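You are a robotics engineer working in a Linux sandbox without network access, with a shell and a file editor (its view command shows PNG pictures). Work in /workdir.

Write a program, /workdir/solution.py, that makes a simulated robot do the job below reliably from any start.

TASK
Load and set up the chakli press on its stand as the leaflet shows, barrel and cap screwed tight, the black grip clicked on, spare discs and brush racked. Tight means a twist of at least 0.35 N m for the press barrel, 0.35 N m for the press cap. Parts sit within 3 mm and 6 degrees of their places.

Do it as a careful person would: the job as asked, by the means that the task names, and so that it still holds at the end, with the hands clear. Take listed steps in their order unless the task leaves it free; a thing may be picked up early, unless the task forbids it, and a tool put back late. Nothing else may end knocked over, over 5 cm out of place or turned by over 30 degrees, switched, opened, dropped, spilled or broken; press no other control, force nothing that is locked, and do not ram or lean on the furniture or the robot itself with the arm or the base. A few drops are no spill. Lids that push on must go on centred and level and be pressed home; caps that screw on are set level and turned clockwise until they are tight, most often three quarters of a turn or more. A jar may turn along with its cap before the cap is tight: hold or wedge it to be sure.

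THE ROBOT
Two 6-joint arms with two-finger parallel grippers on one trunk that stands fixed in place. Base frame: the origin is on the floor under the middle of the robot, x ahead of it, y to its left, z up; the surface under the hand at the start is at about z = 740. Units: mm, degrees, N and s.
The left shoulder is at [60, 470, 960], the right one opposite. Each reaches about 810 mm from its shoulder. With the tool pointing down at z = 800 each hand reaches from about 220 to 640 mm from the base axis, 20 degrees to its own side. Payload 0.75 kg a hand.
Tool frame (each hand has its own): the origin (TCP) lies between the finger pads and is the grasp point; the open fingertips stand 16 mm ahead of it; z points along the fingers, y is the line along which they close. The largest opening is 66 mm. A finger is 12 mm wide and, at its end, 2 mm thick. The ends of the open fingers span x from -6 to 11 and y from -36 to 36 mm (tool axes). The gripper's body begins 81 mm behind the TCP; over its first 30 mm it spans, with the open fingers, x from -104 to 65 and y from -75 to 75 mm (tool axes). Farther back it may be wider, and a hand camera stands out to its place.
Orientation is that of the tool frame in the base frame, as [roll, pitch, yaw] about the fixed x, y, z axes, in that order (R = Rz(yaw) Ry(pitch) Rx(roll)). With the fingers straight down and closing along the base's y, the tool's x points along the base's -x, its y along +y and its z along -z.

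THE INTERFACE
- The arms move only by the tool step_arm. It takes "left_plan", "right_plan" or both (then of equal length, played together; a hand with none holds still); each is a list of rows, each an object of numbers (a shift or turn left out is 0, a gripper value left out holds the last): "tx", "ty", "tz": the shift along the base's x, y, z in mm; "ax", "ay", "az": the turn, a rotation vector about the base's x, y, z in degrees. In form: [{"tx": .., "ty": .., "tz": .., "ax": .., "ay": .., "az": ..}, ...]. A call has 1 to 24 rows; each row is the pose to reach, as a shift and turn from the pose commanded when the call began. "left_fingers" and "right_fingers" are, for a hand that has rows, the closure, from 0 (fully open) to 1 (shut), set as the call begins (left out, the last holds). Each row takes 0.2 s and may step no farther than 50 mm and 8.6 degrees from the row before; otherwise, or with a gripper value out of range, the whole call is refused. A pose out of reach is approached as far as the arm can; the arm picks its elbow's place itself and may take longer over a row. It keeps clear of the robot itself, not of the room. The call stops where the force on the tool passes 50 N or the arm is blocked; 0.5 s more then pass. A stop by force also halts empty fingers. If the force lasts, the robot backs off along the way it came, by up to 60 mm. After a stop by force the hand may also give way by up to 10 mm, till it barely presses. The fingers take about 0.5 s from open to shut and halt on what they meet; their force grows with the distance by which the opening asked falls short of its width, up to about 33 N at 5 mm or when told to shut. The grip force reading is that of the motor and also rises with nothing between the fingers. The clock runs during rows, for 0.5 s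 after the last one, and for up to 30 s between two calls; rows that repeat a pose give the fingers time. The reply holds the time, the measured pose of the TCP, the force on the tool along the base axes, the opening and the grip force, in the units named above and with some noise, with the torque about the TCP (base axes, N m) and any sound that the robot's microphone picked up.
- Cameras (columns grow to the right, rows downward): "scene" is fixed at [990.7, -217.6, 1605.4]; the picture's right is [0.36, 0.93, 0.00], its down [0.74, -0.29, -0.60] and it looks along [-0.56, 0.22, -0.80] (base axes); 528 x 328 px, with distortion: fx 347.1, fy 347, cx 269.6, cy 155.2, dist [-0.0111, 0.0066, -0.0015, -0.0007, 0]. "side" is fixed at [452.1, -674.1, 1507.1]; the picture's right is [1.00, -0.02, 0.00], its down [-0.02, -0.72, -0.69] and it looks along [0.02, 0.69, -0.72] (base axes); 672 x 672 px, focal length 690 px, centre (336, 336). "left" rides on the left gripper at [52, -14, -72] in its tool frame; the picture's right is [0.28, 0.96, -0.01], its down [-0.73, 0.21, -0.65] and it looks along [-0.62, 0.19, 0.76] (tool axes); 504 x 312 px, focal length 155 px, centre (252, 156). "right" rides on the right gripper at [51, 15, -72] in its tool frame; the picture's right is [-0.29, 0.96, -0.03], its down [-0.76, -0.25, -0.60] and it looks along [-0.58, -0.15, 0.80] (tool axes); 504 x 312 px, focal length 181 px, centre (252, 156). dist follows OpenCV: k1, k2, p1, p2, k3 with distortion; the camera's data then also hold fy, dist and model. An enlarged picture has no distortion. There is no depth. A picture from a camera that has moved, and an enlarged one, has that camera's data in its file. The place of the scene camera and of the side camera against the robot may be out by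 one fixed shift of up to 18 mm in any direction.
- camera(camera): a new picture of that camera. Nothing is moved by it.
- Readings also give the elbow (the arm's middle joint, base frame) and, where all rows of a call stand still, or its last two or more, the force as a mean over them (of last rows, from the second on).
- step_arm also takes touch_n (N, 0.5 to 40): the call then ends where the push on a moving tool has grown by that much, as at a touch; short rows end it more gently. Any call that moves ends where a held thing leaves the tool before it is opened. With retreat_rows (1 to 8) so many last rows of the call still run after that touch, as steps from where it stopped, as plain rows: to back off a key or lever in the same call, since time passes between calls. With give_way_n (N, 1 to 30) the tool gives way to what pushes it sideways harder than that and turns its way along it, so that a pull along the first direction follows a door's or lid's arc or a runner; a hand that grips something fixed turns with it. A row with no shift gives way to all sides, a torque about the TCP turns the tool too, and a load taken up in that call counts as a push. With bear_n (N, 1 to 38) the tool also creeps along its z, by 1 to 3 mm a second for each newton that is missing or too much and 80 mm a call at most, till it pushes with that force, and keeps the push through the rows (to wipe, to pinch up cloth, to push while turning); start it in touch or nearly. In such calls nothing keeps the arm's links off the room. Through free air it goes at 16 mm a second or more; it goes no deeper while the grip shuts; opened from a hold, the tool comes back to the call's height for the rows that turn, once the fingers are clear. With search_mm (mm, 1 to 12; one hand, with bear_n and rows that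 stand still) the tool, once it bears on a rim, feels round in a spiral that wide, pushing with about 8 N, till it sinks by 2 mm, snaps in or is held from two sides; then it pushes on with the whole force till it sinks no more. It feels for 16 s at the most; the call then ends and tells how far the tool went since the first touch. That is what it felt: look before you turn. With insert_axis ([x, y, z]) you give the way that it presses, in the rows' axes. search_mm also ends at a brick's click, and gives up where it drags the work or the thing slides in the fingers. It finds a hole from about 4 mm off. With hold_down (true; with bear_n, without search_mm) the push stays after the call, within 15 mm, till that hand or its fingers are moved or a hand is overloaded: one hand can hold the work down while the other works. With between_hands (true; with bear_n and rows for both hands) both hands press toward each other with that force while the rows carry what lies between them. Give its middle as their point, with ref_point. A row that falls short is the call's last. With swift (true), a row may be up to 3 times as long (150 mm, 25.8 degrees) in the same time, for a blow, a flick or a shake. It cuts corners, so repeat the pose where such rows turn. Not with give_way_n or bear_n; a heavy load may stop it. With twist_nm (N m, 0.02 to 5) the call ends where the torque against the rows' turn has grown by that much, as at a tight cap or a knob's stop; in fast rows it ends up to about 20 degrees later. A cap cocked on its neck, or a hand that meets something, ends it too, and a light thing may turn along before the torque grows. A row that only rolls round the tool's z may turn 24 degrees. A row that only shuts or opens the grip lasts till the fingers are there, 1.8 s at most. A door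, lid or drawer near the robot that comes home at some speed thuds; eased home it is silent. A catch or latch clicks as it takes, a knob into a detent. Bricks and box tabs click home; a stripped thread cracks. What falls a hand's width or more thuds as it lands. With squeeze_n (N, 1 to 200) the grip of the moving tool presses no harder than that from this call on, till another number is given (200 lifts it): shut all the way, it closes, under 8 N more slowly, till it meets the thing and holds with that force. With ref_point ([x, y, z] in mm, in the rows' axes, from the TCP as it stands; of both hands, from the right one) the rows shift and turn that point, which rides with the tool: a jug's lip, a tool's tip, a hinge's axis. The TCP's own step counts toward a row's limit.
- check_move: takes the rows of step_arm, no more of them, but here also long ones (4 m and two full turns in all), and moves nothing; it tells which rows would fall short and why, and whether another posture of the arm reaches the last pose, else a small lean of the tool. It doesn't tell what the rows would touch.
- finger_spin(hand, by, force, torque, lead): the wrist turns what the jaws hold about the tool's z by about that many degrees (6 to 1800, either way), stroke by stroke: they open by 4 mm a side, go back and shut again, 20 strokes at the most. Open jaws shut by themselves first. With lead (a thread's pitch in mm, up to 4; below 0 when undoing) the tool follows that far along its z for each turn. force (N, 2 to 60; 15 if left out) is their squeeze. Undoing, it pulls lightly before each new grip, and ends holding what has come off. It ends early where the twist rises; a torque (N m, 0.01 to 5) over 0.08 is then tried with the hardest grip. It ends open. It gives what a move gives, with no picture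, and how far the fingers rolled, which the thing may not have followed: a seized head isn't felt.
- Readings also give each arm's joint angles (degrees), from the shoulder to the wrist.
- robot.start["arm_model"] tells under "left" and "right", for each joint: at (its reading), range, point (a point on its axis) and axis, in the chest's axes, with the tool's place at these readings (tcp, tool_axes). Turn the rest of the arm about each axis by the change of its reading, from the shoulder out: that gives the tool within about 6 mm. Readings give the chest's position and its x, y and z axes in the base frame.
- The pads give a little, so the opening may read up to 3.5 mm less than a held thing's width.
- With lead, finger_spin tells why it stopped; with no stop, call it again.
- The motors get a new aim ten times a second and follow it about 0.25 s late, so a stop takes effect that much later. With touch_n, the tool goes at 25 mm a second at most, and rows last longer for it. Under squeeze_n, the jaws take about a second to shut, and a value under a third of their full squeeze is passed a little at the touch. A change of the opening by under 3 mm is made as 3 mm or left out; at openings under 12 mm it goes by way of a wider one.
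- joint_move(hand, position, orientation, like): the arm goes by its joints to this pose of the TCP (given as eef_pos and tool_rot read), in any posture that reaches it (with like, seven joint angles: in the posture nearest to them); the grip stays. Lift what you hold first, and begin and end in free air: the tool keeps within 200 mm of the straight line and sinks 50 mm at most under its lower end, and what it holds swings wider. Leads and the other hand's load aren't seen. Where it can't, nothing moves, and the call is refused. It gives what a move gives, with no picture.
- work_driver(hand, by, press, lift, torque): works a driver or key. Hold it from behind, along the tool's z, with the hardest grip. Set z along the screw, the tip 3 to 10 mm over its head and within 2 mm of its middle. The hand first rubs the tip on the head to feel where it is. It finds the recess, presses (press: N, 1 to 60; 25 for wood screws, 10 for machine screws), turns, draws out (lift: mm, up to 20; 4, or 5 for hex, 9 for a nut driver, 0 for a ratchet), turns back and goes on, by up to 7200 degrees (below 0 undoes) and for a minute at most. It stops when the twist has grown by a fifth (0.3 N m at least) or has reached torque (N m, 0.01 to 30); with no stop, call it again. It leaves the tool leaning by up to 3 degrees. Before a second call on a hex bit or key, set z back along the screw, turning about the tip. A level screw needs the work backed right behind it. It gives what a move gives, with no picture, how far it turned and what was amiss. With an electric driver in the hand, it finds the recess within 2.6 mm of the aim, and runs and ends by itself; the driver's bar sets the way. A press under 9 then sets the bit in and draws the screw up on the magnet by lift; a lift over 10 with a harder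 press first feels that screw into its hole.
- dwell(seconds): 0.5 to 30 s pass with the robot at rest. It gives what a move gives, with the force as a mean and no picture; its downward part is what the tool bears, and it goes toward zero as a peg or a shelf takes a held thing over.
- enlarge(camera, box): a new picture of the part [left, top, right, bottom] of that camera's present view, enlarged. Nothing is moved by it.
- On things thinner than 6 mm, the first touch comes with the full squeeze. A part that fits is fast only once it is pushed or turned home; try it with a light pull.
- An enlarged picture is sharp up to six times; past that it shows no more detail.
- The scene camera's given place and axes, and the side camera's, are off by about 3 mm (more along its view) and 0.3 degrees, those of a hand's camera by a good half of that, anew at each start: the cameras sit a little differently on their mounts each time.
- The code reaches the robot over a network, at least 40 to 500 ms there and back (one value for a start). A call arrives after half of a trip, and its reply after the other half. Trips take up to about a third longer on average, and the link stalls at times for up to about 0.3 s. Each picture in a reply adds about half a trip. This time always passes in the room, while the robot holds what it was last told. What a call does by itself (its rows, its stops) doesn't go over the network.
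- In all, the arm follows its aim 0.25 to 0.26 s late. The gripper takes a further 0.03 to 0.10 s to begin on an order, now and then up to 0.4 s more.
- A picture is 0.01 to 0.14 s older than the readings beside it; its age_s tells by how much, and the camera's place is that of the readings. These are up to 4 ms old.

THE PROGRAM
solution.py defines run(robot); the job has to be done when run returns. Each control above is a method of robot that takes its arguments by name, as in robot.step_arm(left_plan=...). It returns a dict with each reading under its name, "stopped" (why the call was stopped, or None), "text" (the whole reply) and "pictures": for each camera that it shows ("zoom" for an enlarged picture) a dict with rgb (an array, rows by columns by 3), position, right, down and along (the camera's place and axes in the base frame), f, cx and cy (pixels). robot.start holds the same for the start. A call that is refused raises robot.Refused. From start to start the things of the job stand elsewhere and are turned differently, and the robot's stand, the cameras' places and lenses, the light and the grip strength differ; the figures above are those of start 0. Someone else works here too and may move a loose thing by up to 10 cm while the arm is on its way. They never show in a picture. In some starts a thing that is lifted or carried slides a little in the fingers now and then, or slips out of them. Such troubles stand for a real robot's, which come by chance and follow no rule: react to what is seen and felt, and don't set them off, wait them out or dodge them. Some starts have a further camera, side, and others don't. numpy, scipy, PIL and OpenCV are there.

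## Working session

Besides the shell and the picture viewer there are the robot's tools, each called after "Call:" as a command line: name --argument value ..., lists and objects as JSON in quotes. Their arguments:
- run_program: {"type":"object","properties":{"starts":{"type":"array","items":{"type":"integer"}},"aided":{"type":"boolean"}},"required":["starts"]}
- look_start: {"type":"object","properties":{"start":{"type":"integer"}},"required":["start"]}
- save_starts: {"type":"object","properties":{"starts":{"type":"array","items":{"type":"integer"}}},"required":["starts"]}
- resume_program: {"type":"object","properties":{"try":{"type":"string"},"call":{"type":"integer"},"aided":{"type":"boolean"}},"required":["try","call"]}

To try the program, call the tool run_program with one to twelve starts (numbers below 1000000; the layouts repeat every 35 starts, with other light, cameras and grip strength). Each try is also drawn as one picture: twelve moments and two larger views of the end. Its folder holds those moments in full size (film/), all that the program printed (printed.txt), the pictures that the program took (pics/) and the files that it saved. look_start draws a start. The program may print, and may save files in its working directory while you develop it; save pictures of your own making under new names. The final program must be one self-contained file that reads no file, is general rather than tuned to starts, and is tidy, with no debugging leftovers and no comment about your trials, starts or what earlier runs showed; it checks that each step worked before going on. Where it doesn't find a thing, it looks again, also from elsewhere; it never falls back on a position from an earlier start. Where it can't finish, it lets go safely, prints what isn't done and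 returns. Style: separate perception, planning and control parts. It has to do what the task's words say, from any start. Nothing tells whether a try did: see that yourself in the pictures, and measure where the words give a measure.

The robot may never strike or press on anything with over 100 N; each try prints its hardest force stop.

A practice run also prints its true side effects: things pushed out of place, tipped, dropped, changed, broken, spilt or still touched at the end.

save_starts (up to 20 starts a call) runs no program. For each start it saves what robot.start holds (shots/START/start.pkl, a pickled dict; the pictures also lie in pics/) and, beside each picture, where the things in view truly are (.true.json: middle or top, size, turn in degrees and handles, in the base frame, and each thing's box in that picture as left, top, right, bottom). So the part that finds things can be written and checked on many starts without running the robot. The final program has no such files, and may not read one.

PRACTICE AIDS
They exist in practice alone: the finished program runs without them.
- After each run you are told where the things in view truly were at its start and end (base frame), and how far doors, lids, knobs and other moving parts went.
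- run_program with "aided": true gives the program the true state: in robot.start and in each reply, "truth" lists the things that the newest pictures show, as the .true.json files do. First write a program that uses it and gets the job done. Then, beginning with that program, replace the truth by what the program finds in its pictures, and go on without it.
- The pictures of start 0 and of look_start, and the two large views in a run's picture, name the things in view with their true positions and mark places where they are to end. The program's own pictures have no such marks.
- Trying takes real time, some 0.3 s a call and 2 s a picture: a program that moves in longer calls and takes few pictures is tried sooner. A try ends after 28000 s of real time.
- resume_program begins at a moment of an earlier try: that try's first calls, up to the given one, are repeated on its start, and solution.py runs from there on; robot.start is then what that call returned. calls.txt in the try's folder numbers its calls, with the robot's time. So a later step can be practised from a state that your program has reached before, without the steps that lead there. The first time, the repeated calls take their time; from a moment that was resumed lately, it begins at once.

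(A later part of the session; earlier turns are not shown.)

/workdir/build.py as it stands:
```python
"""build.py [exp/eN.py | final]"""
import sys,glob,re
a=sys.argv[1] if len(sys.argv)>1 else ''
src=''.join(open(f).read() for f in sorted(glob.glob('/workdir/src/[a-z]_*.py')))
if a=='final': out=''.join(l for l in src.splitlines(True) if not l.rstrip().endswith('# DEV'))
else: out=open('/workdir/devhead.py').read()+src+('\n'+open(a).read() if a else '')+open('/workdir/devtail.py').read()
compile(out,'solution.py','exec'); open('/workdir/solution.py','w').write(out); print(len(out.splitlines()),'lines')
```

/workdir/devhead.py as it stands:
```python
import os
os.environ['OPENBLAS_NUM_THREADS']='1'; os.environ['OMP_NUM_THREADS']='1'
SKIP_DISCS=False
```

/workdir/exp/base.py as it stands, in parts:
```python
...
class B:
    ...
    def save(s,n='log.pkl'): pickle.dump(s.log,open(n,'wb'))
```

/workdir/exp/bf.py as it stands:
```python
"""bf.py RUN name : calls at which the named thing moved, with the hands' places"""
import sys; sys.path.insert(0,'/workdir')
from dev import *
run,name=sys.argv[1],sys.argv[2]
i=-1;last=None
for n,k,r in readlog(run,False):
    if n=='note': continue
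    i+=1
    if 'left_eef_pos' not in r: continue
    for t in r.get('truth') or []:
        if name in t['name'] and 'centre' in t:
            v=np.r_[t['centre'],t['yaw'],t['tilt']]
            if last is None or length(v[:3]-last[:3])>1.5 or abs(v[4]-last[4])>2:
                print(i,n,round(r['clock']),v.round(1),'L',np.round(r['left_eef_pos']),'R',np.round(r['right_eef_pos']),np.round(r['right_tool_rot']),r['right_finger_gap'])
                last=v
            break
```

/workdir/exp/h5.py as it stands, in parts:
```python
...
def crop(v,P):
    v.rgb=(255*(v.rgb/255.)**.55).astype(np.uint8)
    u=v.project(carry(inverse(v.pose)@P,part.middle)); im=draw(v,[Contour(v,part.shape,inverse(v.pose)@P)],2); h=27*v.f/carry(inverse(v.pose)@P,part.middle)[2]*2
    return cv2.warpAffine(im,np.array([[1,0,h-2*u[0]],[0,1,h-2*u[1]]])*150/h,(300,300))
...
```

```bash
cd /workdir; for r in $(ls -d runs/*_start{3,38,73,108,143,178,213,248,201,128} 2>/dev/null | sort); do echo "== $r $(ls $r | tr '\n' ' ')"; cat $r/printed.txt | cut -c1-150 | tail -1; grep -h "found barrel" $r/log.txt 2>/dev/null | tail -3; done 2>&1 | tail -60; cat src/d_kinematics.py
```

```text
== runs/005_start3 calls.txt film.png log.pkl printed.txt solution.py 
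[486.6, -66.8, 780.3] [7.7, 9.4, -3.4]
== runs/028_start3 calls.txt film.png log.txt ov printed.txt scene.pkl solution.py 
Stopped, because not found: barrel. Not done: barrel, dough, plunger, wing grip, cap, black grip, brush.
[82 128s cpu28] found barrel [552.16 352.31 772.88] [-0.5   0.87 -0.01] 0.68 12.81
[513 831s cpu59] found barrel [ 686.05 -118.48  753.38] [0.14 0.99 0.07] 0.56 4.42
[519 849s cpu71] found barrel [ 470.07 -339.07  780.24] [ 0.96 -0.22  0.15] 0.49 3.25
== runs/031_start38 calls.txt film.png log.pkl log.txt ov printed.txt solution.py 
Stopped, because not found: barrel. Not done: barrel, dough, plunger, wing grip, cap, black grip, brush.
[82 152s cpu23] found barrel [552.31 351.68 774.72] [-0.5   0.87 -0.  ] 0.75 12.73
== runs/040_start128 calls.txt film.png log.txt ov printed.txt solution.py 
Stopped, because the black grip did not click on. Not done: black grip, brush.
[82 130s cpu25] found barrel [646.14 277.8  777.73] [-0.89 -0.37  0.26] 0.67 12.24
== runs/041_start128 calls.txt film.png log.pkl log.txt printed.txt solution.py 

== runs/042_start128 calls.txt film.png log.pkl log.txt ov printed.txt solution.py 
== runs/043_start128 calls.txt film.png log.pkl log.txt ov printed.txt solution.py 
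Stopped, because the barrel cannot be reached. Not done: barrel, dough, plunger, wing grip, cap, black grip, brush.
[82 133s cpu29] found barrel [646.55 277.33 777.92] [-0.89 -0.37  0.25] 0.69 12.76
[369 635s cpu44] found barrel [666.16 103.47 771.1 ] [-0.68 -0.73  0.07] 0.7 13.56
== runs/054_start201 calls.txt film.png log.txt ov printed.txt scene.pkl solution.py 
Stopped, because not found: barrel. Not done: barrel, dough, plunger, wing grip, cap, black grip, brush.
[930 1672s cpu519] found barrel [ 439.09 -233.86  777.49] [0.99 0.   0.14] 0.48 2.8
[936 1694s cpu562] found barrel [ 439.6  -235.1   773.57] [1.   0.   0.07] 0.45 2.0
[974 1773s cpu573] found barrel [ 510.36 -249.17  780.68] [ 0.99 -0.01  0.16] 0.47 1.78


# ============================================================================ model of an arm

JOINTS = [0, 1, 3, 4, 5, 6]     # of the seven readings, the third is no joint


def spin(axis, angles):
    """Rotation matrices about y (axis 1) or z (axis 2) for an array of angles."""
    a = np.radians(angles)
    i, j = (axis + 1) % 3, (axis + 2) % 3
    matrices = np.zeros(np.shape(a) + (3, 3))
    matrices[..., axis, axis] = 1
    matrices[..., i, i] = matrices[..., j, j] = np.cos(a)
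    matrices[..., j, i] = np.sin(a)
    matrices[..., i, j] = -np.sin(a)
    return matrices


class Chain:
    """An arm's kinematics: waist, shoulder, elbow and a spherical wrist. All methods take arrays of postures."""

    def __init__(self, model, tcp):
        points = np.array(model["point"], float)
        upper = points[3] - points[1]
        mirror = -np.sign(model["axis"][0][2])
        self.signs = np.array([mirror, 1, 1, mirror, 1, mirror])    # from the readings to the angles used here
        outward = spin(2, -mirror * model["at"][0])[:, 0]
        self.shoulder = np.array(tcp) - model["tcp"] + points[1]
        self.upper, self.fore = length(upper), length(points[5] - points[3])
        self.hand = length(model["tcp"] - points[5])
        self.crank = heading([upper[2], upper @ outward]) - model["at"][1]
        self.low, self.high = np.array(model["range"], float)[JOINTS].T

    def links(self, q):
        """The elbow, the wrist and the tool's pose."""
        q = np.moveaxis(np.asarray(q, float), -1, 0)
        waist = spin(2, -q[0])
        forearm = waist @ spin(1, q[1] + q[2])
        elbow = self.shoulder + self.upper * (waist @ spin(1, q[1] + self.crank))[..., 2]
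        wrist = elbow + self.fore * forearm[..., 2]
        pose = np.zeros(q.shape[1:] + (4, 4))
        pose[..., :3, :3] = forearm @ spin(2, -q[3]) @ spin(1, q[4]) @ spin(2, -q[5])
        pose[..., :3, 3] = wrist + self.hand * pose[..., :3, 2]
        pose[..., 3, 3] = 1
        return elbow, wrist, pose

    def pose(self, q):
        return self.links(q)[2]

    def reach(self, bend):
        """How far the wrist is from the shoulder with the elbow bent by this angle."""
        return np.sqrt(self.upper ** 2 + self.fore ** 2 + 2 * self.upper * self.fore * np.cos(np.radians(bend)))

    def within_reach(self, poses, bend=30):
        """The poses, drawn level toward the shoulder as far as the elbow needs to stay bent."""
        poses = np.array(poses, float)
        wrist = poses[..., :3, 3] - self.hand * poses[..., :3, 2] - self.shoulder
        allowed = np.sqrt(np.maximum(self.reach(bend) ** 2 - wrist[..., 2] ** 2, 1e4))
        excess = np.maximum(np.linalg.norm(wrist[..., :2], axis=-1) - allowed, 0)
        poses[..., :2, 3] -= unit(wrist[..., :2]) * excess[..., None]
        return poses

    def solve(self, poses):
        """Joint angles for poses, elbow up and wrist bent forward; out of reach the elbow comes out straight."""
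        x, y, z = np.moveaxis(poses[..., :3, 3] - self.hand * poses[..., :3, 2] - self.shoulder, -1, 0)
        a, b = self.upper, self.fore
        bend = np.arccos(np.clip((x * x + y * y + z * z - a * a - b * b) / (2 * a * b), -1, 1))
        rise = np.arctan2(np.hypot(x, y), z) - np.arctan2(b * np.sin(bend), a + b * np.cos(bend))
        waist, rise, bend = np.degrees([-np.arctan2(y, x), rise, bend])
        m = (spin(2, -waist) @ spin(1, rise + bend)).swapaxes(-1, -2) @ poses[..., :3, :3]
        wrist = np.degrees([-np.arctan2(m[..., 1, 2], m[..., 0, 2]), np.arccos(np.clip(m[..., 2, 2], -1, 1)),
                            -np.arctan2(m[..., 2, 1], -m[..., 2, 0])])
        return np.stack([waist, rise - self.crank, bend + self.crank, *wrist], axis=-1)

    def jacobian(self, q):
        """The TCP's shift (mm) and turn (degrees) for one degree of each joint."""
        here, *moved = self.pose(q + 0.01 * np.eye(7, 6, -1))
        return np.array([difference(pose, here) for pose in moved]).T / 0.01

    def torques(self, q, force, torque=(0, 0, 0)):
        """The joint torques (N m) that make the tool exert this force and torque."""
        jacobian = self.jacobian(q)
        return np.degrees(jacobian[:3].T) @ force / 1000 + jacobian[3:].T @ torque

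    def weight_torques(self, q):
        """Roughly the torque (N m) that the arm's own weight puts on each joint."""
        def energy(posture):
            elbow, wrist, pose = self.links(posture)
            return 9.81e-3 * (1.1 * elbow[..., 2] + 0.7 * wrist[..., 2] + 0.7 * pose[..., 2, :] @ [-10, 0, -100, 1])
        q = np.asarray(q, float)[..., None, :]
        return (energy(q) - energy(q + 0.01 * np.eye(6))) / np.radians(0.01)

    def strain(self, q):
        """How awkward postures are: near a joint's end, a straight elbow or a straight wrist. Endless if too near."""
        room = np.minimum(q - self.low, self.high - q).min(axis=-1)
        bend, wrist = q[..., 2] - self.crank, q[..., 4]
        fold = 112 - 14 * (np.abs(q[..., 5]) > 110) - wrist
        cost = (np.maximum(50 - bend, 0) / 18) ** 2 + (np.maximum(45 - wrist, 0) / 18) ** 2
        cost += (np.maximum(25 - room, 0) / 18) ** 2 + (q[..., 3] / 150) ** 2 + (q[..., 5] / 350) ** 2
        return np.where((room > 7) & (bend > 22) & (wrist > 19) & (fold > 0), cost, np.inf)
```

```bash
cd /workdir; python exp/bf.py runs/031_start38 barrel 2>&1 | cut -c1-110 | tail -8;  python exp/bf.py runs/043_start128 barrel 2>&1 | cut -c1-110 | tail -5; python - <<'E'
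from PIL import Image
a=Image.open('runs/031_start38/film.png'); b=Image.open('runs/028_start3/film.png'); c=Image.open('runs/054_start201/film.png')
W=Image.new('RGB',(1920,800))
W.paste(a.crop((0,0,1280,400)),(0,0))
for i,x in enumerate((a,b,c)): W.paste(x.crop((0,600,640,1000)),(640*i,400))
W.save('v/a.jpg',quality=85)
E
```

```text
0 start 0 [548. 356. 773.  30.  90.] L [351.  10. 996.] R [ 407. -406. 1008.] [ 180.   -1. -180.] 66.0
294 step_arm 581 [ 627.  399.  764. -165.   87.] L [552. 185. 772.] R [ 342. -565. 1002.] [176.  -0. 162.] 14.
295 step_arm 583 [ 832.  460.  763. -176.   86.] L [551. 187. 800.] R [ 342. -565. 1002.] [176.  -0. 162.] 14.
296 step_arm 586 [916. 455. 763.  -8.  86.] L [413.  54. 800.] R [ 342. -565. 1002.] [176.  -0. 162.] 14.3
0 start 0 [636. 282. 781.  33.  76.] L [352. -13. 963.] R [ 404. -373. 1005.] [-180.   -1. -180.] 66.0
354 step_arm 613 [634. 284. 816.  31.  75.] L [646. 299. 816.] R [ 341. -572.  999.] [-179.   -0.  158.] 65.3
355 step_arm 616 [659. 109. 773. 141.  86.] L [577. 156. 834.] R [ 341. -572.  999.] [-179.   -0.  158.] 65.3
```

View /workdir/v/a.jpg

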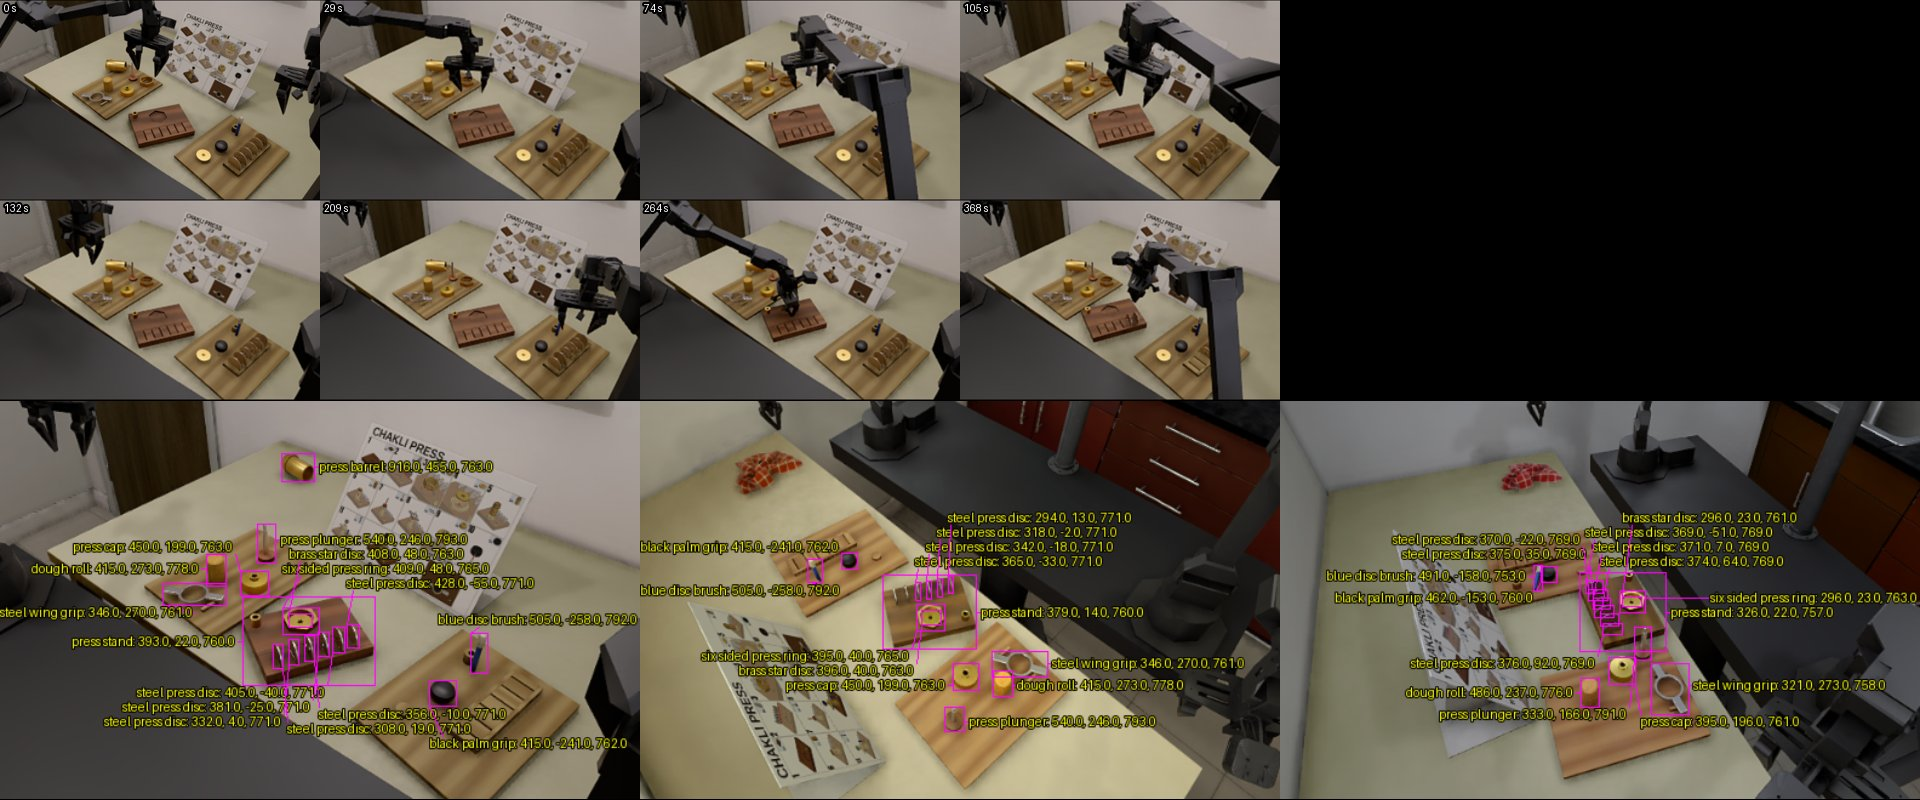

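```bash
cd /workdir; python build.py && python lint.py x | tail -3
```

```text
2856 lines
long 2825 164
long 2840 175
long 2844 141
```

Call:
run_program --starts '[264,250,270,271,272,273,274,275,276,277,278,279]' --aided true

```text
start 264: the program ran to its end; ended at 1437 s after 845 calls; force stops 0; side effects: none; picture: runs/062_start264/film.png
truly, at the start (base frame, mm): press stand middle [455.0, -23.0, 770.0], turned 4.0 degrees; steel press disc middle [400.0, -317.0, 782.0], turned 98.0 degrees; steel press disc middle [431.0, -313.0, 782.0], turned 98.0 degrees; steel press disc middle [462.0, -309.0, 782.0], turned 98.0 degrees; steel press disc middle [493.0, -304.0, 782.0], turned 98.0 degrees; steel press disc middle [524.0, -300.0, 782.0], turned 98.0 degrees; steel press disc middle [555.0, -296.0, 782.0], turned 98.0 degrees; six sided press ring middle [490.0, 113.0, 756.0], turned 175.0 degrees; brass star disc middle [345.0, -231.0, 770.0], turned -100.0 degrees; dough roll middle [370.0, 396.0, 788.0], turned 147.0 degrees; press plunger middle [402.0, 318.0, 804.0], turned -28.0 degrees; steel wing grip middle [329.0, 280.0, 769.0], turned -101.0 degrees; blue disc brush middle [526.0, -202.0, 803.0], turned -155.0 degrees; press barrel middle [510.0, 308.0, 786.0], turned 18.0 degrees; press cap middle [443.0, 194.0, 773.0], turned 47.0 degrees; black palm grip middle [423.0, -228.0, 773.0], turned 33.0 degrees
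truly, at the end (base frame, mm): press stand middle [373.0, -11.0, 770.0], turned -1.0 degrees; steel press disc middle [300.0, 37.0, 782.0], turned 89.0 degrees; steel press disc middle [330.0, 36.0, 782.0], turned 89.0 degrees; steel press disc middle [358.0, 37.0, 782.0], turned 89.0 degrees; steel press disc middle [387.0, 38.0, 782.0], turned 89.0 degrees; steel press disc middle [416.0, 36.0, 782.0], turned 89.0 degrees; steel press disc middle [445.0, 35.0, 782.0], turned 89.0 degrees; six sided press ring middle [372.0, -42.0, 776.0], turned 177.0 degrees; brass star disc middle [372.0, -41.0, 774.0], turned -96.0 degrees; dough roll middle [374.0, -43.0, 805.0], turned 166.0 degrees; press plunger middle [373.0, -43.0, 881.0], turned 4.0 degrees; steel wing grip middle [372.0, -42.0, 851.0], turned 0.0 degrees; blue disc brush middle [455.0, -65.0, 818.0], turned 23.0 degrees; press barrel middle [372.0, -42.0, 821.0], turned 34.0 degrees; press cap middle [372.0, -42.0, 868.0], turned 19.0 degrees; black palm grip middle [373.0, -43.0, 926.0], turned 43.0 degrees

start 250: the program ran to its end; ended at 1594 s after 889 calls; force stops 0; side effects: none; picture: runs/062_start250/film.png
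truly, at the start (base frame, mm): press stand middle [441.0, 119.0, 769.0], turned -5.0 degrees; steel press disc middle [430.0, -222.0, 781.0], turned 98.0 degrees; steel press disc middle [460.0, -218.0, 781.0], turned 98.0 degrees; steel press disc middle [489.0, -214.0, 781.0], turned 98.0 degrees; steel press disc middle [519.0, -210.0, 781.0], turned 98.0 degrees; steel press disc middle [549.0, -206.0, 781.0], turned 98.0 degrees; steel press disc middle [579.0, -202.0, 781.0], turned 98.0 degrees; six sided press ring middle [535.0, 310.0, 767.0], turned -149.0 degrees; brass star disc middle [378.0, -132.0, 768.0], turned -75.0 degrees; dough roll middle [306.0, 470.0, 787.0], turned -58.0 degrees; press plunger middle [553.0, 421.0, 802.0], turned -126.0 degrees; steel wing grip middle [336.0, 375.0, 768.0], turned -89.0 degrees; blue disc brush middle [537.0, -125.0, 801.0], turned -136.0 degrees; press barrel middle [511.0, 481.0, 784.0], turned 169.0 degrees; press cap middle [445.0, 264.0, 772.0], turned 156.0 degrees; black palm grip middle [456.0, -93.0, 772.0], turned -76.0 degrees
truly, at the end (base frame, mm): press stand middle [391.0, 69.0, 769.0], turned -18.0 degrees; steel press disc middle [339.0, 135.0, 781.0], turned 71.0 degrees; steel press disc middle [366.0, 127.0, 781.0], turned 72.0 degrees; steel press disc middle [393.0, 118.0, 781.0], turned 72.0 degrees; steel press disc middle [420.0, 109.0, 781.0], turned 72.0 degrees; steel press disc middle [445.0, 99.0, 781.0], turned 72.0 degrees; steel press disc middle [473.0, 92.0, 781.0], turned 72.0 degrees; six sided press ring middle [382.0, 40.0, 774.0], turned 100.0 degrees; brass star disc middle [381.0, 40.0, 772.0], turned -34.0 degrees; dough roll middle [382.0, 39.0, 803.0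], turned -46.0 degrees; press plunger middle [383.0, 40.0, 876.0], turned -175.0 degrees; steel wing grip middle [381.0, 40.0, 847.0], turned 163.0 degrees; blue disc brush middle [451.0, -6.0, 815.0], turned -135.0 degrees; press barrel middle [382.0, 40.0, 818.0], turned 138.0 degrees; press cap middle [382.0, 40.0, 864.0], turned 175.0 degrees; black palm grip middle [383.0, 40.0, 920.0], turned -38.0 degrees

start 270: the program ran to its end; ended at 1635 s after 931 calls; force stops 0; side effects: none; picture: runs/062_start270/film.png
truly, at the start (base frame, mm): press stand middle [559.0, -128.0, 756.0], turned -92.0 degrees; steel press disc middle [436.0, -409.0, 767.0], turned 81.0 degrees; steel press disc middle [466.0, -414.0, 767.0], turned 81.0 degrees; steel press disc middle [496.0, -419.0, 767.0], turned 81.0 degrees; steel press disc middle [526.0, -424.0, 767.0], turned 81.0 degrees; steel press disc middle [556.0, -429.0, 767.0], turned 81.0 degrees; steel press disc middle [586.0, -434.0, 767.0], turned 81.0 degrees; six sided press ring middle [608.0, 156.0, 754.0], turned 104.0 degrees; brass star disc middle [414.0, -305.0, 755.0], turned 67.0 degrees; dough roll middle [499.0, 172.0, 774.0], turned 97.0 degrees; press plunger middle [431.0, 280.0, 789.0], turned -68.0 degrees; steel wing grip middle [412.0, 163.0, 756.0], turned 111.0 degrees; blue disc brush middle [582.0, -362.0, 788.0], turned -90.0 degrees; press barrel middle [598.0, 280.0, 772.0], turned 14.0 degrees; press cap middle [524.0, 113.0, 759.0], turned -68.0 degrees; black palm grip middle [392.0, -148.0, 746.0], turned 146.0 degrees
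truly, at the end (base frame, mm): press stand middle [438.0, -91.0, 756.0], turned -84.0 degrees; steel press disc middle [478.0, -14.0, 767.0], turned -174.0 degrees; steel press disc middle [482.0, -43.0, 767.0], turned -174.0 degrees; steel press disc middle [484.0, -72.0, 767.0], turned -174.0 degrees; steel press disc middle [486.0, -99.0, 767.0], turned -173.0 degrees; steel press disc middle [490.0, -128.0, 767.0], turned 6.0 degrees; steel press disc middle [491.0, -156.0, 767.0], turned 6.0 degrees; six sided press ring middle [408.0, -94.0, 761.0], turned 94.0 degrees; brass star disc middle [408.0, -94.0, 759.0], turned 80.0 degrees; dough roll middle [408.0, -93.0, 790.0], turned 21.0 degrees; press plunger middle [408.0, -94.0, 864.0], turned 96.0 degrees; steel wing grip middle [408.0, -94.0, 834.0], turned -86.0 degrees; blue disc brush middle [394.0, -177.0, 802.0], turned -53.0 degrees; press barrel middle [408.0, -94.0, 805.0], turned -52.0 degrees; press cap middle [408.0, -94.0, 852.0], turned 105.0 degrees; black palm grip middle [408.0, -94.0, 908.0], turned 150.0 degrees

start 271: the program ran to its end; ended at 1380 s after 821 calls; force stops 0; side effects: none; picture: runs/062_start271/film.png
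truly, at the start (base frame, mm): press stand middle [420.0, 21.0, 757.0], turned -92.0 degrees; steel press disc middle [389.0, -266.0, 769.0], turned 83.0 degrees; steel press disc middle [419.0, -270.0, 769.0], turned 83.0 degrees; steel press disc middle [449.0, -274.0, 769.0], turned 83.0 degrees; steel press disc middle [480.0, -277.0, 769.0], turned 83.0 degrees; steel press disc middle [510.0, -281.0, 769.0], turned 83.0 degrees; steel press disc middle [541.0, -284.0, 769.0], turned 83.0 degrees; six sided press ring middle [505.0, 178.0, 756.0], turned -21.0 degrees; brass star disc middle [356.0, -164.0, 757.0], turned 87.0 degrees; dough roll middle [486.0, 237.0, 776.0], turned 87.0 degrees; press plunger middle [333.0, 166.0, 791.0], turned -86.0 degrees; steel wing grip middle [322.0, 274.0, 758.0], turned 90.0 degrees; blue disc brush middle [516.0, -179.0, 790.0], turned 100.0 degrees; press barrel middle [356.0, 409.0, 767.0], turned 12.0 degrees; press cap middle [395.0, 196.0, 761.0], turned 78.0 degrees; black palm grip middle [450.0, -183.0, 760.0], turned 151.0 degrees
truly, at the end (base frame, mm): press stand middle [320.0, 16.0, 757.0], turned -98.0 degrees; steel press disc middle [378.0, 80.0, 769.0], turned 172.0 degrees; steel press disc middle [374.0, 52.0, 769.0], turned -8.0 degrees; steel press disc middle [370.0, 23.0, 769.0], turned 172.0 degrees; steel press disc middle [364.0, -4.0, 769.0], turned 172.0 degrees; steel press disc middle [360.0, -32.0, 769.0], turned 172.0 degrees; steel press disc middle [358.0, -61.0, 769.0], turned 172.0 degrees; six sided press ring middle [290.0, 20.0, 763.0], turned 20.0 degrees; brass star disc middle [291.0, 20.0, 761.0], turned 75.0 degrees; dough roll middle [290.0, 19.0, 791.0], turned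 57.0 degrees; press plunger middle [290.0, 21.0, 866.0], turned -96.0 degrees; steel wing grip middle [290.0, 20.0, 836.0], turned 83.0 degrees; blue disc brush middle [256.0, -58.0, 804.0], turned 133.0 degrees; press barrel middle [290.0, 20.0, 807.0], turned 130.0 degrees; press cap middle [290.0, 20.0, 854.0], turned 73.0 degrees; black palm grip middle [290.0, 21.0, 910.0], turned -157.0 degrees

start 272: the program ran to its end; ended at 1428 s after 815 calls; force stops 0; side effects: none; picture: runs/062_start272/film.png
truly, at the start (base frame, mm): press stand middle [405.0, -21.0, 758.0], turned 176.0 degrees; steel press disc middle [393.0, -313.0, 769.0], turned 86.0 degrees; steel press disc middle [422.0, -315.0, 769.0], turned 86.0 degrees; steel press disc middle [450.0, -317.0, 769.0], turned 86.0 degrees; steel press disc middle [478.0, -318.0, 769.0], turned 86.0 degrees; steel press disc middle [506.0, -320.0, 769.0], turned 86.0 degrees; steel press disc middle [534.0, -322.0, 769.0], turned 86.0 degrees; six sided press ring middle [513.0, 197.0, 756.0], turned -5.0 degrees; brass star disc middle [358.0, -224.0, 757.0], turned -76.0 degrees; dough roll middle [391.0, 328.0, 775.0], turned 161.0 degrees; press plunger middle [315.0, 354.0, 789.0], turned 18.0 degrees; steel wing grip middle [325.0, 257.0, 758.0], turned 76.0 degrees; blue disc brush middle [517.0, -251.0, 788.0], turned 15.0 degrees; press barrel middle [522.0, 285.0, 773.0], turned 81.0 degrees; press cap middle [441.0, 163.0, 761.0], turned -3.0 degrees; black palm grip middle [456.0, -217.0, 760.0], turned 165.0 degrees
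truly, at the end (base frame, mm): press stand middle [358.0, 4.0, 758.0], turned 178.0 degrees; steel press disc middle [423.0, -42.0, 769.0], turned 88.0 degrees; steel press disc middle [396.0, -41.0, 769.0], turned 88.0 degrees; steel press disc middle [370.0, -39.0, 769.0], turned 88.0 degrees; steel press disc middle [344.0, -38.0, 769.0], turned 88.0 degrees; steel press disc middle [317.0, -38.0, 769.0], turned 88.0 degrees; steel press disc middle [291.0, -36.0, 769.0], turned 88.0 degrees; six sided press ring middle [359.0, 32.0, 763.0], turned -4.0 degrees; brass star disc middle [358.0, 33.0, 761.0], turned 145.0 degrees; dough roll middle [358.0, 33.0, 789.0], turned 128.0 degrees; press plunger middle [358.0, 32.0, 858.0], turned -17.0 degrees; steel wing grip middle [359.0, 32.0, 831.0], turned -3.0 degrees; blue disc brush middle [285.0, 56.0, 801.0], turned -57.0 degrees; press barrel middle [359.0, 32.0, 803.0], turned 151.0 degrees; press cap middle [359.0, 32.0, 847.0], turned 66.0 degrees; black palm grip middle [358.0, 32.0, 899.0], turned -117.0 degrees

start 273: the program ran to its end; ended at 1628 s after 864 calls; force stops 0; side effects: none; picture: runs/062_start273/film.png
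truly, at the start (base frame, mm): press stand middle [411.0, -86.0, 767.0], turned 55.0 degrees; steel press disc middle [373.0, -373.0, 778.0], turned 89.0 degrees; steel press disc middle [423.0, -384.0, 778.0], turned 92.0 degrees; steel press disc middle [452.0, -383.0, 778.0], turned 92.0 degrees; steel press disc middle [481.0, -382.0, 778.0], turned 92.0 degrees; steel press disc middle [510.0, -381.0, 778.0], turned 92.0 degrees; steel press disc middle [539.0, -380.0, 778.0], turned 92.0 degrees; six sided press ring middle [541.0, 123.0, 765.0], turned 143.0 degrees; brass star disc middle [352.0, -292.0, 766.0], turned 70.0 degrees; dough roll middle [465.0, 193.0, 785.0], turned -87.0 degrees; press plunger middle [357.0, 322.0, 787.0], turned 17.0 degrees; steel wing grip middle [340.0, 184.0, 767.0], turned 96.0 degrees; blue disc brush middle [497.0, -293.0, 797.0], turned -108.0 degrees; press barrel middle [576.0, 318.0, 778.0], turned 61.0 degrees; press cap middle [441.0, 112.0, 770.0], turned 59.0 degrees; black palm grip middle [447.0, -294.0, 769.0], turned -95.0 degrees
truly, at the end (base frame, mm): press stand middle [375.0, -66.0, 767.0], turned 55.0 degrees; steel press disc middle [299.0, -96.0, 778.0], turned 145.0 degrees; steel press disc middle [317.0, -74.0, 778.0], turned 145.0 degrees; steel press disc middle [330.0, -52.0, 778.0], turned 145.0 degrees; steel press disc middle [345.0, -29.0, 778.0], turned 145.0 degrees; steel press disc middle [362.0, -8.0, 778.0], turned 145.0 degrees; steel press disc middle [378.0, 15.0, 778.0], turned 145.0 degrees; six sided press ring middle [399.0, -83.0, 772.0], turned 173.0 degrees; brass star disc middle [399.0, -84.0, 770.0], turned 113.0 degrees; dough roll middle [399.0, -83.0, 799.0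], turned -33.0 degrees; press plunger middle [399.0, -83.0, 870.0], turned -168.0 degrees; steel wing grip middle [399.0, -83.0, 842.0], turned -125.0 degrees; blue disc brush middle [460.0, -32.0, 811.0], turned -113.0 degrees; press barrel middle [399.0, -83.0, 814.0], turned -17.0 degrees; press cap middle [399.0, -83.0, 858.0], turned -91.0 degrees; black palm grip middle [399.0, -83.0, 912.0], turned -48.0 degrees

start 274: the program ran to its end; ended at 1593 s after 893 calls; force stops 1, the hardest at 50 N; side effects: none; picture: runs/062_start274/film.png
truly, at the start (base frame, mm): press stand middle [404.0, 16.0, 766.0], turned 32.0 degrees; steel press disc middle [368.0, -339.0, 777.0], turned 79.0 degrees; steel press disc middle [395.0, -345.0, 777.0], turned 78.0 degrees; steel press disc middle [423.0, -351.0, 777.0], turned 78.0 degrees; steel press disc middle [451.0, -357.0, 777.0], turned 78.0 degrees; steel press disc middle [479.0, -363.0, 777.0], turned 78.0 degrees; steel press disc middle [507.0, -368.0, 777.0], turned 78.0 degrees; six sided press ring middle [546.0, 175.0, 764.0], turned -47.0 degrees; brass star disc middle [352.0, -247.0, 765.0], turned -95.0 degrees; dough roll middle [511.0, 360.0, 783.0], turned 85.0 degrees; press plunger middle [564.0, 256.0, 797.0], turned 77.0 degrees; steel wing grip middle [392.0, 273.0, 766.0], turned -122.0 degrees; blue disc brush middle [516.0, -256.0, 796.0], turned 31.0 degrees; press barrel middle [448.0, 396.0, 776.0], turned 74.0 degrees; press cap middle [458.0, 188.0, 769.0], turned 2.0 degrees; black palm grip middle [407.0, -259.0, 768.0], turned 47.0 degrees
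truly, at the end (base frame, mm): press stand middle [390.0, -25.0, 766.0], turned 27.0 degrees; steel press disc middle [312.0, -16.0, 777.0], turned 116.0 degrees; steel press disc middle [336.0, -3.0, 777.0], turned 116.0 degrees; steel press disc middle [360.0, 8.0, 777.0], turned 116.0 degrees; steel press disc middle [383.0, 22.0, 777.0], turned 116.0 degrees; steel press disc middle [406.0, 32.0, 777.0], turned 117.0 degrees; steel press disc middle [431.0, 44.0, 777.0], turned 117.0 degrees; six sided press ring middle [403.0, -50.0, 771.0], turned -95.0 degrees; brass star disc middle [403.0, -50.0, 769.0], turned -35.0 degrees; dough roll middle [405.0, -52.0, 798.0], turned 92.0 degrees; press plunger middle [403.0, -51.0, 867.0], turned 13.0 degrees; steel wing grip middle [403.0, -49.0, 839.0], turned 25.0 degrees; blue disc brush middle [480.0, -34.0, 809.0], turned 37.0 degrees; press barrel middle [403.0, -50.0, 812.0], turned 110.0 degrees; press cap middle [403.0, -50.0, 855.0], turned 115.0 degrees; black palm grip middle [403.0, -51.0, 908.0], turned 100.0 degrees
The dough has landed 3.2 mm off the barrel's middle, where the fingers cannot reach it.

start 275: the program ran to its end; ended at 1538 s after 889 calls; force stops 0; side effects: none; picture: runs/062_start275/film.png
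truly, at the start (base frame, mm): press stand middle [420.0, 96.0, 763.0], turned -137.0 degrees; steel press disc middle [389.0, -230.0, 773.0], turned 86.0 degrees; steel press disc middle [417.0, -232.0, 773.0], turned 86.0 degrees; steel press disc middle [445.0, -234.0, 773.0], turned 86.0 degrees; steel press disc middle [473.0, -236.0, 773.0], turned 86.0 degrees; steel press disc middle [500.0, -238.0, 773.0], turned 86.0 degrees; steel press disc middle [528.0, -240.0, 773.0], turned 86.0 degrees; six sided press ring middle [520.0, 267.0, 761.0], turned -40.0 degrees; brass star disc middle [355.0, -145.0, 762.0], turned -87.0 degrees; dough roll middle [566.0, 482.0, 768.0], turned -178.0 degrees; press plunger middle [474.0, 440.0, 794.0], turned -48.0 degrees; steel wing grip middle [345.0, 353.0, 763.0], turned 115.0 degrees; blue disc brush middle [508.0, -132.0, 792.0], turned -66.0 degrees; press barrel middle [518.0, 371.0, 777.0], turned 109.0 degrees; press cap middle [422.0, 257.0, 766.0], turned -171.0 degrees; black palm grip middle [444.0, -118.0, 765.0], turned 116.0 degrees
truly, at the end (base frame, mm): press stand middle [371.0, 48.0, 763.0], turned -128.0 degrees; steel press disc middle [444.0, 74.0, 773.0], turned 143.0 degrees; steel press disc middle [430.0, 52.0, 774.0], turned 142.0 degrees; steel press disc middle [414.0, 32.0, 774.0], turned 142.0 degrees; steel press disc middle [397.0, 11.0, 774.0], turned 142.0 degrees; steel press disc middle [381.0, -8.0, 774.0], turned 142.0 degrees; steel press disc middle [364.0, -28.0, 774.0], turned 142.0 degrees; six sided press ring middle [349.0, 65.0, 767.0], turned -10.0 degrees; brass star disc middle [348.0, 65.0, 766.0], turned 130.0 degrees; dough roll middle [349.0, 65.0,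 794.0], turned 132.0 degrees; press plunger middle [349.0, 65.0, 862.0], turned -99.0 degrees; steel wing grip middle [350.0, 65.0, 835.0], turned 54.0 degrees; blue disc brush middle [288.0, 20.0, 805.0], turned -84.0 degrees; press barrel middle [349.0, 65.0, 808.0], turned -6.0 degrees; press cap middle [349.0, 65.0, 850.0], turned 96.0 degrees; black palm grip middle [349.0, 65.0, 902.0], turned 165.0 degrees

start 276: the program ran to its end; ended at 1540 s after 811 calls; force stops 0; side effects: none; picture: runs/062_start276/film.png
truly, at the start (base frame, mm): press stand middle [424.0, -123.0, 762.0], turned -2.0 degrees; steel press disc middle [348.0, -374.0, 774.0], turned 87.0 degrees; steel press disc middle [379.0, -375.0, 774.0], turned 87.0 degrees; steel press disc middle [410.0, -377.0, 774.0], turned 87.0 degrees; steel press disc middle [442.0, -378.0, 774.0], turned 87.0 degrees; steel press disc middle [473.0, -380.0, 774.0], turned 88.0 degrees; steel press disc middle [504.0, -382.0, 774.0], turned 87.0 degrees; six sided press ring middle [516.0, 102.0, 759.0], turned -133.0 degrees; brass star disc middle [312.0, -281.0, 761.0], turned -87.0 degrees; dough roll middle [309.0, 71.0, 780.0], turned -135.0 degrees; press plunger middle [399.0, 271.0, 795.0], turned -149.0 degrees; steel wing grip middle [329.0, 185.0, 760.0], turned -97.0 degrees; blue disc brush middle [493.0, -285.0, 795.0], turned -134.0 degrees; press barrel middle [515.0, 275.0, 777.0], turned -14.0 degrees; press cap middle [423.0, 103.0, 764.0], turned 91.0 degrees; black palm grip middle [424.0, -269.0, 765.0], turned -144.0 degrees
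truly, at the end (base frame, mm): press stand middle [380.0, -43.0, 762.0], turned -5.0 degrees; steel press disc middle [312.0, 10.0, 774.0], turned 85.0 degrees; steel press disc middle [342.0, 8.0, 774.0], turned 85.0 degrees; steel press disc middle [370.0, 7.0, 774.0], turned 85.0 degrees; steel press disc middle [399.0, 5.0, 774.0], turned 85.0 degrees; steel press disc middle [428.0, 2.0, 774.0], turned 85.0 degrees; steel press disc middle [457.0, -2.0, 774.0], turned 85.0 degrees; six sided press ring middle [378.0, -74.0, 767.0], turned 173.0 degrees; brass star disc middle [378.0, -74.0, 765.0], turned -71.0 degrees; dough roll middle [377.0, -74.0, 797.0], turned -142.0 degrees; press plunger middle [378.0, -75.0, 873.0], turned -116.0 degrees; steel wing grip middle [377.0, -74.0, 843.0], turned -4.0 degrees; blue disc brush middle [459.0, -104.0, 809.0], turned 151.0 degrees; press barrel middle [378.0, -74.0, 812.0], turned 143.0 degrees; press cap middle [378.0, -74.0, 860.0], turned -150.0 degrees; black palm grip middle [378.0, -75.0, 918.0], turned -105.0 degrees

start 277: the program ran to its end; ended at 1431 s after 771 calls; force stops 0; side effects: none; picture: runs/062_start277/film.png
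truly, at the start (base frame, mm): press stand middle [455.0, 1.0, 760.0], turned -97.0 degrees; steel press disc middle [319.0, -315.0, 772.0], turned 79.0 degrees; steel press disc middle [373.0, -326.0, 772.0], turned 87.0 degrees; steel press disc middle [405.0, -327.0, 772.0], turned 87.0 degrees; steel press disc middle [437.0, -329.0, 772.0], turned 87.0 degrees; steel press disc middle [468.0, -330.0, 772.0], turned 87.0 degrees; steel press disc middle [500.0, -332.0, 772.0], turned 87.0 degrees; six sided press ring middle [539.0, 158.0, 757.0], turned -15.0 degrees; brass star disc middle [301.0, -221.0, 759.0], turned -90.0 degrees; dough roll middle [418.0, 318.0, 778.0], turned 36.0 degrees; press plunger middle [432.0, 382.0, 794.0], turned 146.0 degrees; steel wing grip middle [335.0, 271.0, 755.0], turned 56.0 degrees; blue disc brush middle [478.0, -214.0, 794.0], turned 144.0 degrees; press barrel middle [517.0, 341.0, 776.0], turned 7.0 degrees; press cap middle [414.0, 199.0, 762.0], turned 98.0 degrees; black palm grip middle [412.0, -214.0, 763.0], turned -67.0 degrees
truly, at the end (base frame, mm): press stand middle [365.0, -43.0, 760.0], turned -104.0 degrees; steel press disc middle [431.0, 18.0, 772.0], turned 167.0 degrees; steel press disc middle [423.0, -11.0, 772.0], turned 166.0 degrees; steel press disc middle [415.0, -39.0, 772.0], turned 167.0 degrees; steel press disc middle [410.0, -69.0, 772.0], turned 166.0 degrees; steel press disc middle [401.0, -97.0, 772.0], turned 167.0 degrees; steel press disc middle [394.0, -125.0, 772.0], turned 167.0 degrees; six sided press ring middle [334.0, -35.0, 766.0], turned 14.0 degrees; brass star disc middle [335.0, -35.0, 764.0], turned -80.0 degrees; dough roll middle [335.0, -34.0, 796.0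], turned 41.0 degrees; press plunger middle [334.0, -35.0, 873.0], turned 131.0 degrees; steel wing grip middle [334.0, -35.0, 842.0], turned -103.0 degrees; blue disc brush middle [292.0, -112.0, 808.0], turned 161.0 degrees; press barrel middle [334.0, -35.0, 811.0], turned -21.0 degrees; press cap middle [334.0, -35.0, 860.0], turned 33.0 degrees; black palm grip middle [335.0, -35.0, 919.0], turned -42.0 degrees

start 278: the program ran to its end; ended at 1491 s after 834 calls; force stops 0; side effects: none; picture: runs/062_start278/film.png
truly, at the start (base frame, mm): press stand middle [377.0, 43.0, 761.0], turned -4.0 degrees; steel press disc middle [384.0, -268.0, 773.0], turned 95.0 degrees; steel press disc middle [414.0, -265.0, 773.0], turned 95.0 degrees; steel press disc middle [444.0, -262.0, 773.0], turned 95.0 degrees; steel press disc middle [474.0, -260.0, 773.0], turned 95.0 degrees; steel press disc middle [504.0, -257.0, 773.0], turned 95.0 degrees; steel press disc middle [534.0, -254.0, 773.0], turned 95.0 degrees; six sided press ring middle [544.0, 175.0, 760.0], turned 4.0 degrees; brass star disc middle [333.0, -175.0, 760.0], turned -81.0 degrees; dough roll middle [278.0, 199.0, 767.0], turned -64.0 degrees; press plunger middle [540.0, 261.0, 795.0], turned 124.0 degrees; steel wing grip middle [362.0, 322.0, 762.0], turned 72.0 degrees; blue disc brush middle [494.0, -176.0, 793.0], turned -129.0 degrees; press barrel middle [588.0, 405.0, 772.0], turned 77.0 degrees; press cap middle [451.0, 236.0, 765.0], turned 81.0 degrees; black palm grip middle [415.0, -193.0, 764.0], turned -125.0 degrees
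truly, at the end (base frame, mm): press stand middle [363.0, 4.0, 761.0], turned -8.0 degrees; steel press disc middle [299.0, 59.0, 773.0], turned 83.0 degrees; steel press disc middle [327.0, 57.0, 773.0], turned 82.0 degrees; steel press disc middle [355.0, 53.0, 773.0], turned 83.0 degrees; steel press disc middle [383.0, 50.0, 773.0], turned 83.0 degrees; steel press disc middle [411.0, 44.0, 773.0], turned 82.0 degrees; steel press disc middle [439.0, 40.0, 773.0], turned 83.0 degrees; six sided press ring middle [359.0, -26.0, 766.0], turned -129.0 degrees; brass star disc middle [358.0, -25.0, 764.0], turned -80.0 degrees; dough roll middle [359.0, -26.0, 795.0], turned 18.0 degrees; press plunger middle [359.0, -26.0, 868.0], turned 104.0 degrees; steel wing grip middle [359.0, -26.0, 839.0], turned 173.0 degrees; blue disc brush middle [436.0, -58.0, 807.0], turned -36.0 degrees; press barrel middle [359.0, -26.0, 810.0], turned 23.0 degrees; press cap middle [359.0, -26.0, 856.0], turned -45.0 degrees; black palm grip middle [359.0, -26.0, 912.0], turned -89.0 degrees

start 279: the program ran to its end; ended at 1561 s after 833 calls; force stops 0; side effects: none; picture: runs/062_start279/film.png
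truly, at the start (base frame, mm): press stand middle [516.0, 6.0, 772.0], turned -2.0 degrees; steel press disc middle [393.0, -342.0, 784.0], turned 93.0 degrees; steel press disc middle [424.0, -340.0, 784.0], turned 93.0 degrees; steel press disc middle [455.0, -338.0, 784.0], turned 93.0 degrees; steel press disc middle [486.0, -337.0, 784.0], turned 93.0 degrees; steel press disc middle [517.0, -335.0, 784.0], turned 93.0 degrees; steel press disc middle [548.0, -333.0, 784.0], turned 93.0 degrees; six sided press ring middle [574.0, 155.0, 769.0], turned -166.0 degrees; brass star disc middle [350.0, -244.0, 771.0], turned -82.0 degrees; dough roll middle [571.0, 272.0, 790.0], turned -41.0 degrees; press plunger middle [550.0, 331.0, 806.0], turned -65.0 degrees; steel wing grip middle [392.0, 257.0, 771.0], turned 81.0 degrees; blue disc brush middle [510.0, -228.0, 804.0], turned 33.0 degrees; press barrel middle [396.0, 145.0, 788.0], turned 177.0 degrees; press cap middle [488.0, 169.0, 775.0], turned -54.0 degrees; black palm grip middle [418.0, -122.0, 762.0], turned -177.0 degrees
truly, at the end (base frame, mm): press stand middle [393.0, -9.0, 772.0], turned -10.0 degrees; steel press disc middle [330.0, 49.0, 783.0], turned 80.0 degrees; steel press disc middle [358.0, 47.0, 784.0], turned 79.0 degrees; steel press disc middle [387.0, 40.0, 784.0], turned 79.0 degrees; steel press disc middle [416.0, 34.0, 784.0], turned 80.0 degrees; steel press disc middle [444.0, 28.0, 784.0], turned 80.0 degrees; steel press disc middle [473.0, 23.0, 784.0], turned 80.0 degrees; six sided press ring middle [387.0, -40.0, 777.0], turned 110.0 degrees; brass star disc middle [387.0, -39.0, 775.0], turned -24.0 degrees; dough roll middle [387.0, -39.0, 806.0], turned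 -131.0 degrees; press plunger middle [387.0, -40.0, 882.0], turned -88.0 degrees; steel wing grip middle [387.0, -40.0, 852.0], turned -7.0 degrees; blue disc brush middle [464.0, -78.0, 819.0], turned 22.0 degrees; press barrel middle [387.0, -40.0, 822.0], turned 114.0 degrees; press cap middle [387.0, -40.0, 869.0], turned -78.0 degrees; black palm grip middle [387.0, -40.0, 927.0], turned -176.0 degrees
```

```bash
cd /workdir; grep -n -B3 -A3 STOPPED runs/062_start274/log.txt | grep -v twist | grep -B4 -A3 -i force | cut -c1-170 | head -20; sed -n '/STEP dough/,/SITS dough/p' runs/062_start274/log.txt | grep -v "see stand" | cut -c1-170; cat dd.py | head -40; cat exp/dr.py
```

```text
55-[163 301s cpu38]   see stand 0.86 [335] [ 0.9  -1.12  0.06 -0.09]
56-[165 303s cpu38]   see stand 0.84 [283] [ 0.28 -0.24 -0.15 -0.01]
57-[166 306s cpu38]    settle [ 1.17  1.1   1.2   0.21 -0.06 -0.32]
58:[171 312s cpu38] STOPPED step_arm stopped in row 2 (right hand): the force on the tool passed its limit at 50 N (the readings are from after the stop); the commanded p
59-[171 312s cpu38] MISHAP the right arm was stopped: stopped in row 2 (right hand): the force on the tool passed its limit at 50 N (the readings are from after the stop)
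60-[171 312s cpu39] stand shift [-10. -10.  -0.] [] 7.35 3.69
61-[173 316s cpu39] resync False [-1.26 -0.73 -4.35 -0.4   0.08 -0.09]
--
[551 961s cpu52] STEP dough 1.17 left [ 0.  0. 48.] [ 0.34  0.   -0.94] False [  6.  29. 101.  26.  44. -82.]
[556 972s cpu52]   see dough 0.73 397 [ 0.28 -0.24  0.35] [-0.1   0.11  0.01]
[558 974s cpu53]   see dough 0.72 397 [-0.22  0.16 -0.18] [-0.1   0.14  0.02]
[558 974s cpu53]   see dough 0.74 795 [ 0.11 -0.08  0.08] [ 0.   -0.01  0.02]
[559 976s cpu53]    settle [-0.31  0.26 -0.69  0.01  0.03  0.33]
[561 982s cpu53]   closed dough gap 28.3 of 34.06 [-0.06 -0.96  0.77  0.14 -0.1   0.15]
[564 988s cpu53]   held dough 0.8 317 28.9 [-0.08  0.52  0.52] [0.   0.05 0.  ]
[564 988s cpu53]   lookout [0. 0. 0.]
[566 988s cpu53]   see barrel 0.76 545 [ 0.13 -0.25  0.2 ] [-0. -0.  0.]
[567 991s cpu53]    settle [-0.25 -0.17  0.43 -0.18 -0.17 -0.16]
[568 993s cpu53]    rim 0 3 [ 0.13  0.28 -4.37] [0.12 0.1  0.1 ]
[569 995s cpu53]    settle [ 0.75 -0.45  0.85  0.05 -0.03  0.2 ]
[571 998s cpu53]    settle [-0.24  1.13 -2.37  0.13  0.    0.23]
[573 1001s cpu53]    settle [ 0.47 -0.24  0.47 -0.05 -0.18  0.03]
[585 1025s cpu53]   see dough 0.91 452 [ 2.   -0.85 -2.67] [-0.17 -0.1   0.01]
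[585 1025s cpu53] SITS dough [  1.98 -32.72   1.12] [ 2.69 -1.36  0.12] 0.35
import sys,re; from dev import *
for d in sorted(sum((glob.glob(f'runs/{p}*') for p in sys.argv[1:]),[])):
    prev=None;i=-1;hist=[]
    for n,k,r in readlog(d,False):
        if n=='note': continue
        i+=1
        if n!='step_arm': continue
        T={t['name']:t for t in r.get('truth') or []}
        if 'dough roll' not in T or 'press barrel' not in T: continue
        o=np.array(T['dough roll']['centre'])-T['press barrel']['centre']
        h='left' if 'left_plan' in k else 'right'
        if prev and length(o[:2])<6 and o[2]<0:
            P=rpose(r,h); ax=unit(P[:3,0]*[1,1,0]); ay=np.cross(-Z,ax)
            print(d[5:],i,h[0],'lean',round(np.degrees(np.arcsin(P[2,0]))),'before',prev[0],'tilt',prev[1],'after',o[:2],'|%.1f|'%length(o[:2]),'d tool',np.array([(o-prev[0])@ax,(o-prev[0])@ay]).round(1),'gap',prev[2],r[h+'_finger_gap'],'size',T['dough roll']['size'][0]); break
        prev=(o,T['dough roll']['tilt'],r[h+'_finger_gap'])
def work(self):
    self.get_bearings(); part=self.scene.part(DOUGH); rng=np.random.default_rng(int(abs(self.arms[0].measured.sum())*1e4))
    def true():
        t=[t for t in REC.last['truth'] if 'dough' in t['name']][0]; return np.r_[t['centre'],t['tilt']]
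    for block in range(3):
        relief=Relief(self.scene,part); costs=self.planner.hold_costs(part,part.pose,relief)
        costs=costs+rng.uniform(0,2.5,costs.shape[:2])[...,None]
        move=self.planner.best_move(part,costs,np.zeros(1))
        if not self.take(move): continue
        arm=move.arm; tool=part.pose@move.grasp; t0=true(); width=move.hold.width*part.scale
        for n in range(24):
            kind='ABCDEF'[n%6]
            up=shift(Z*50)@tool@turn(X*rng.normal()*0.4)@turn(Y*rng.normal()*0.4)
            arm.line_to(shift(Z*4)@up,60); arm.line_to(up,15); a=true(); g=arm.gap
            if kind in 'CDF': arm.set_gap(0,rows=4,squeeze_n=1.5)
            g1=arm.gap; b=true()
            if kind in 'AC': arm.widen(width+1)
            if kind in 'BD': arm.set_gap(width+20,rows=3,squeeze_n=200)
            if kind in 'EF': arm.set_gap(width+20,rows=3)
            arm.set_gap(width+20,rows=3); c=true()
            say('DROP',json.dumps([kind,g,g1,a.tolist(),b.tolist(),c.tolist(),arm.pose[:3,:3].round(4).tolist(),difference(arm.pose,tool)[3:].round(2).tolist()]))
            if min(c[3],180-c[3])>10: arm.load=None; return
            arm.line_to(shift((c-t0)[:3]*[1,1,0])@tool,50); arm.set_gap(0,rows=4,squeeze_n=4)
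        arm.line_to(shift(Z*4)@tool,30); arm.line_to(tool,15); self.let_go(arm)
Job.work=work
import json
```

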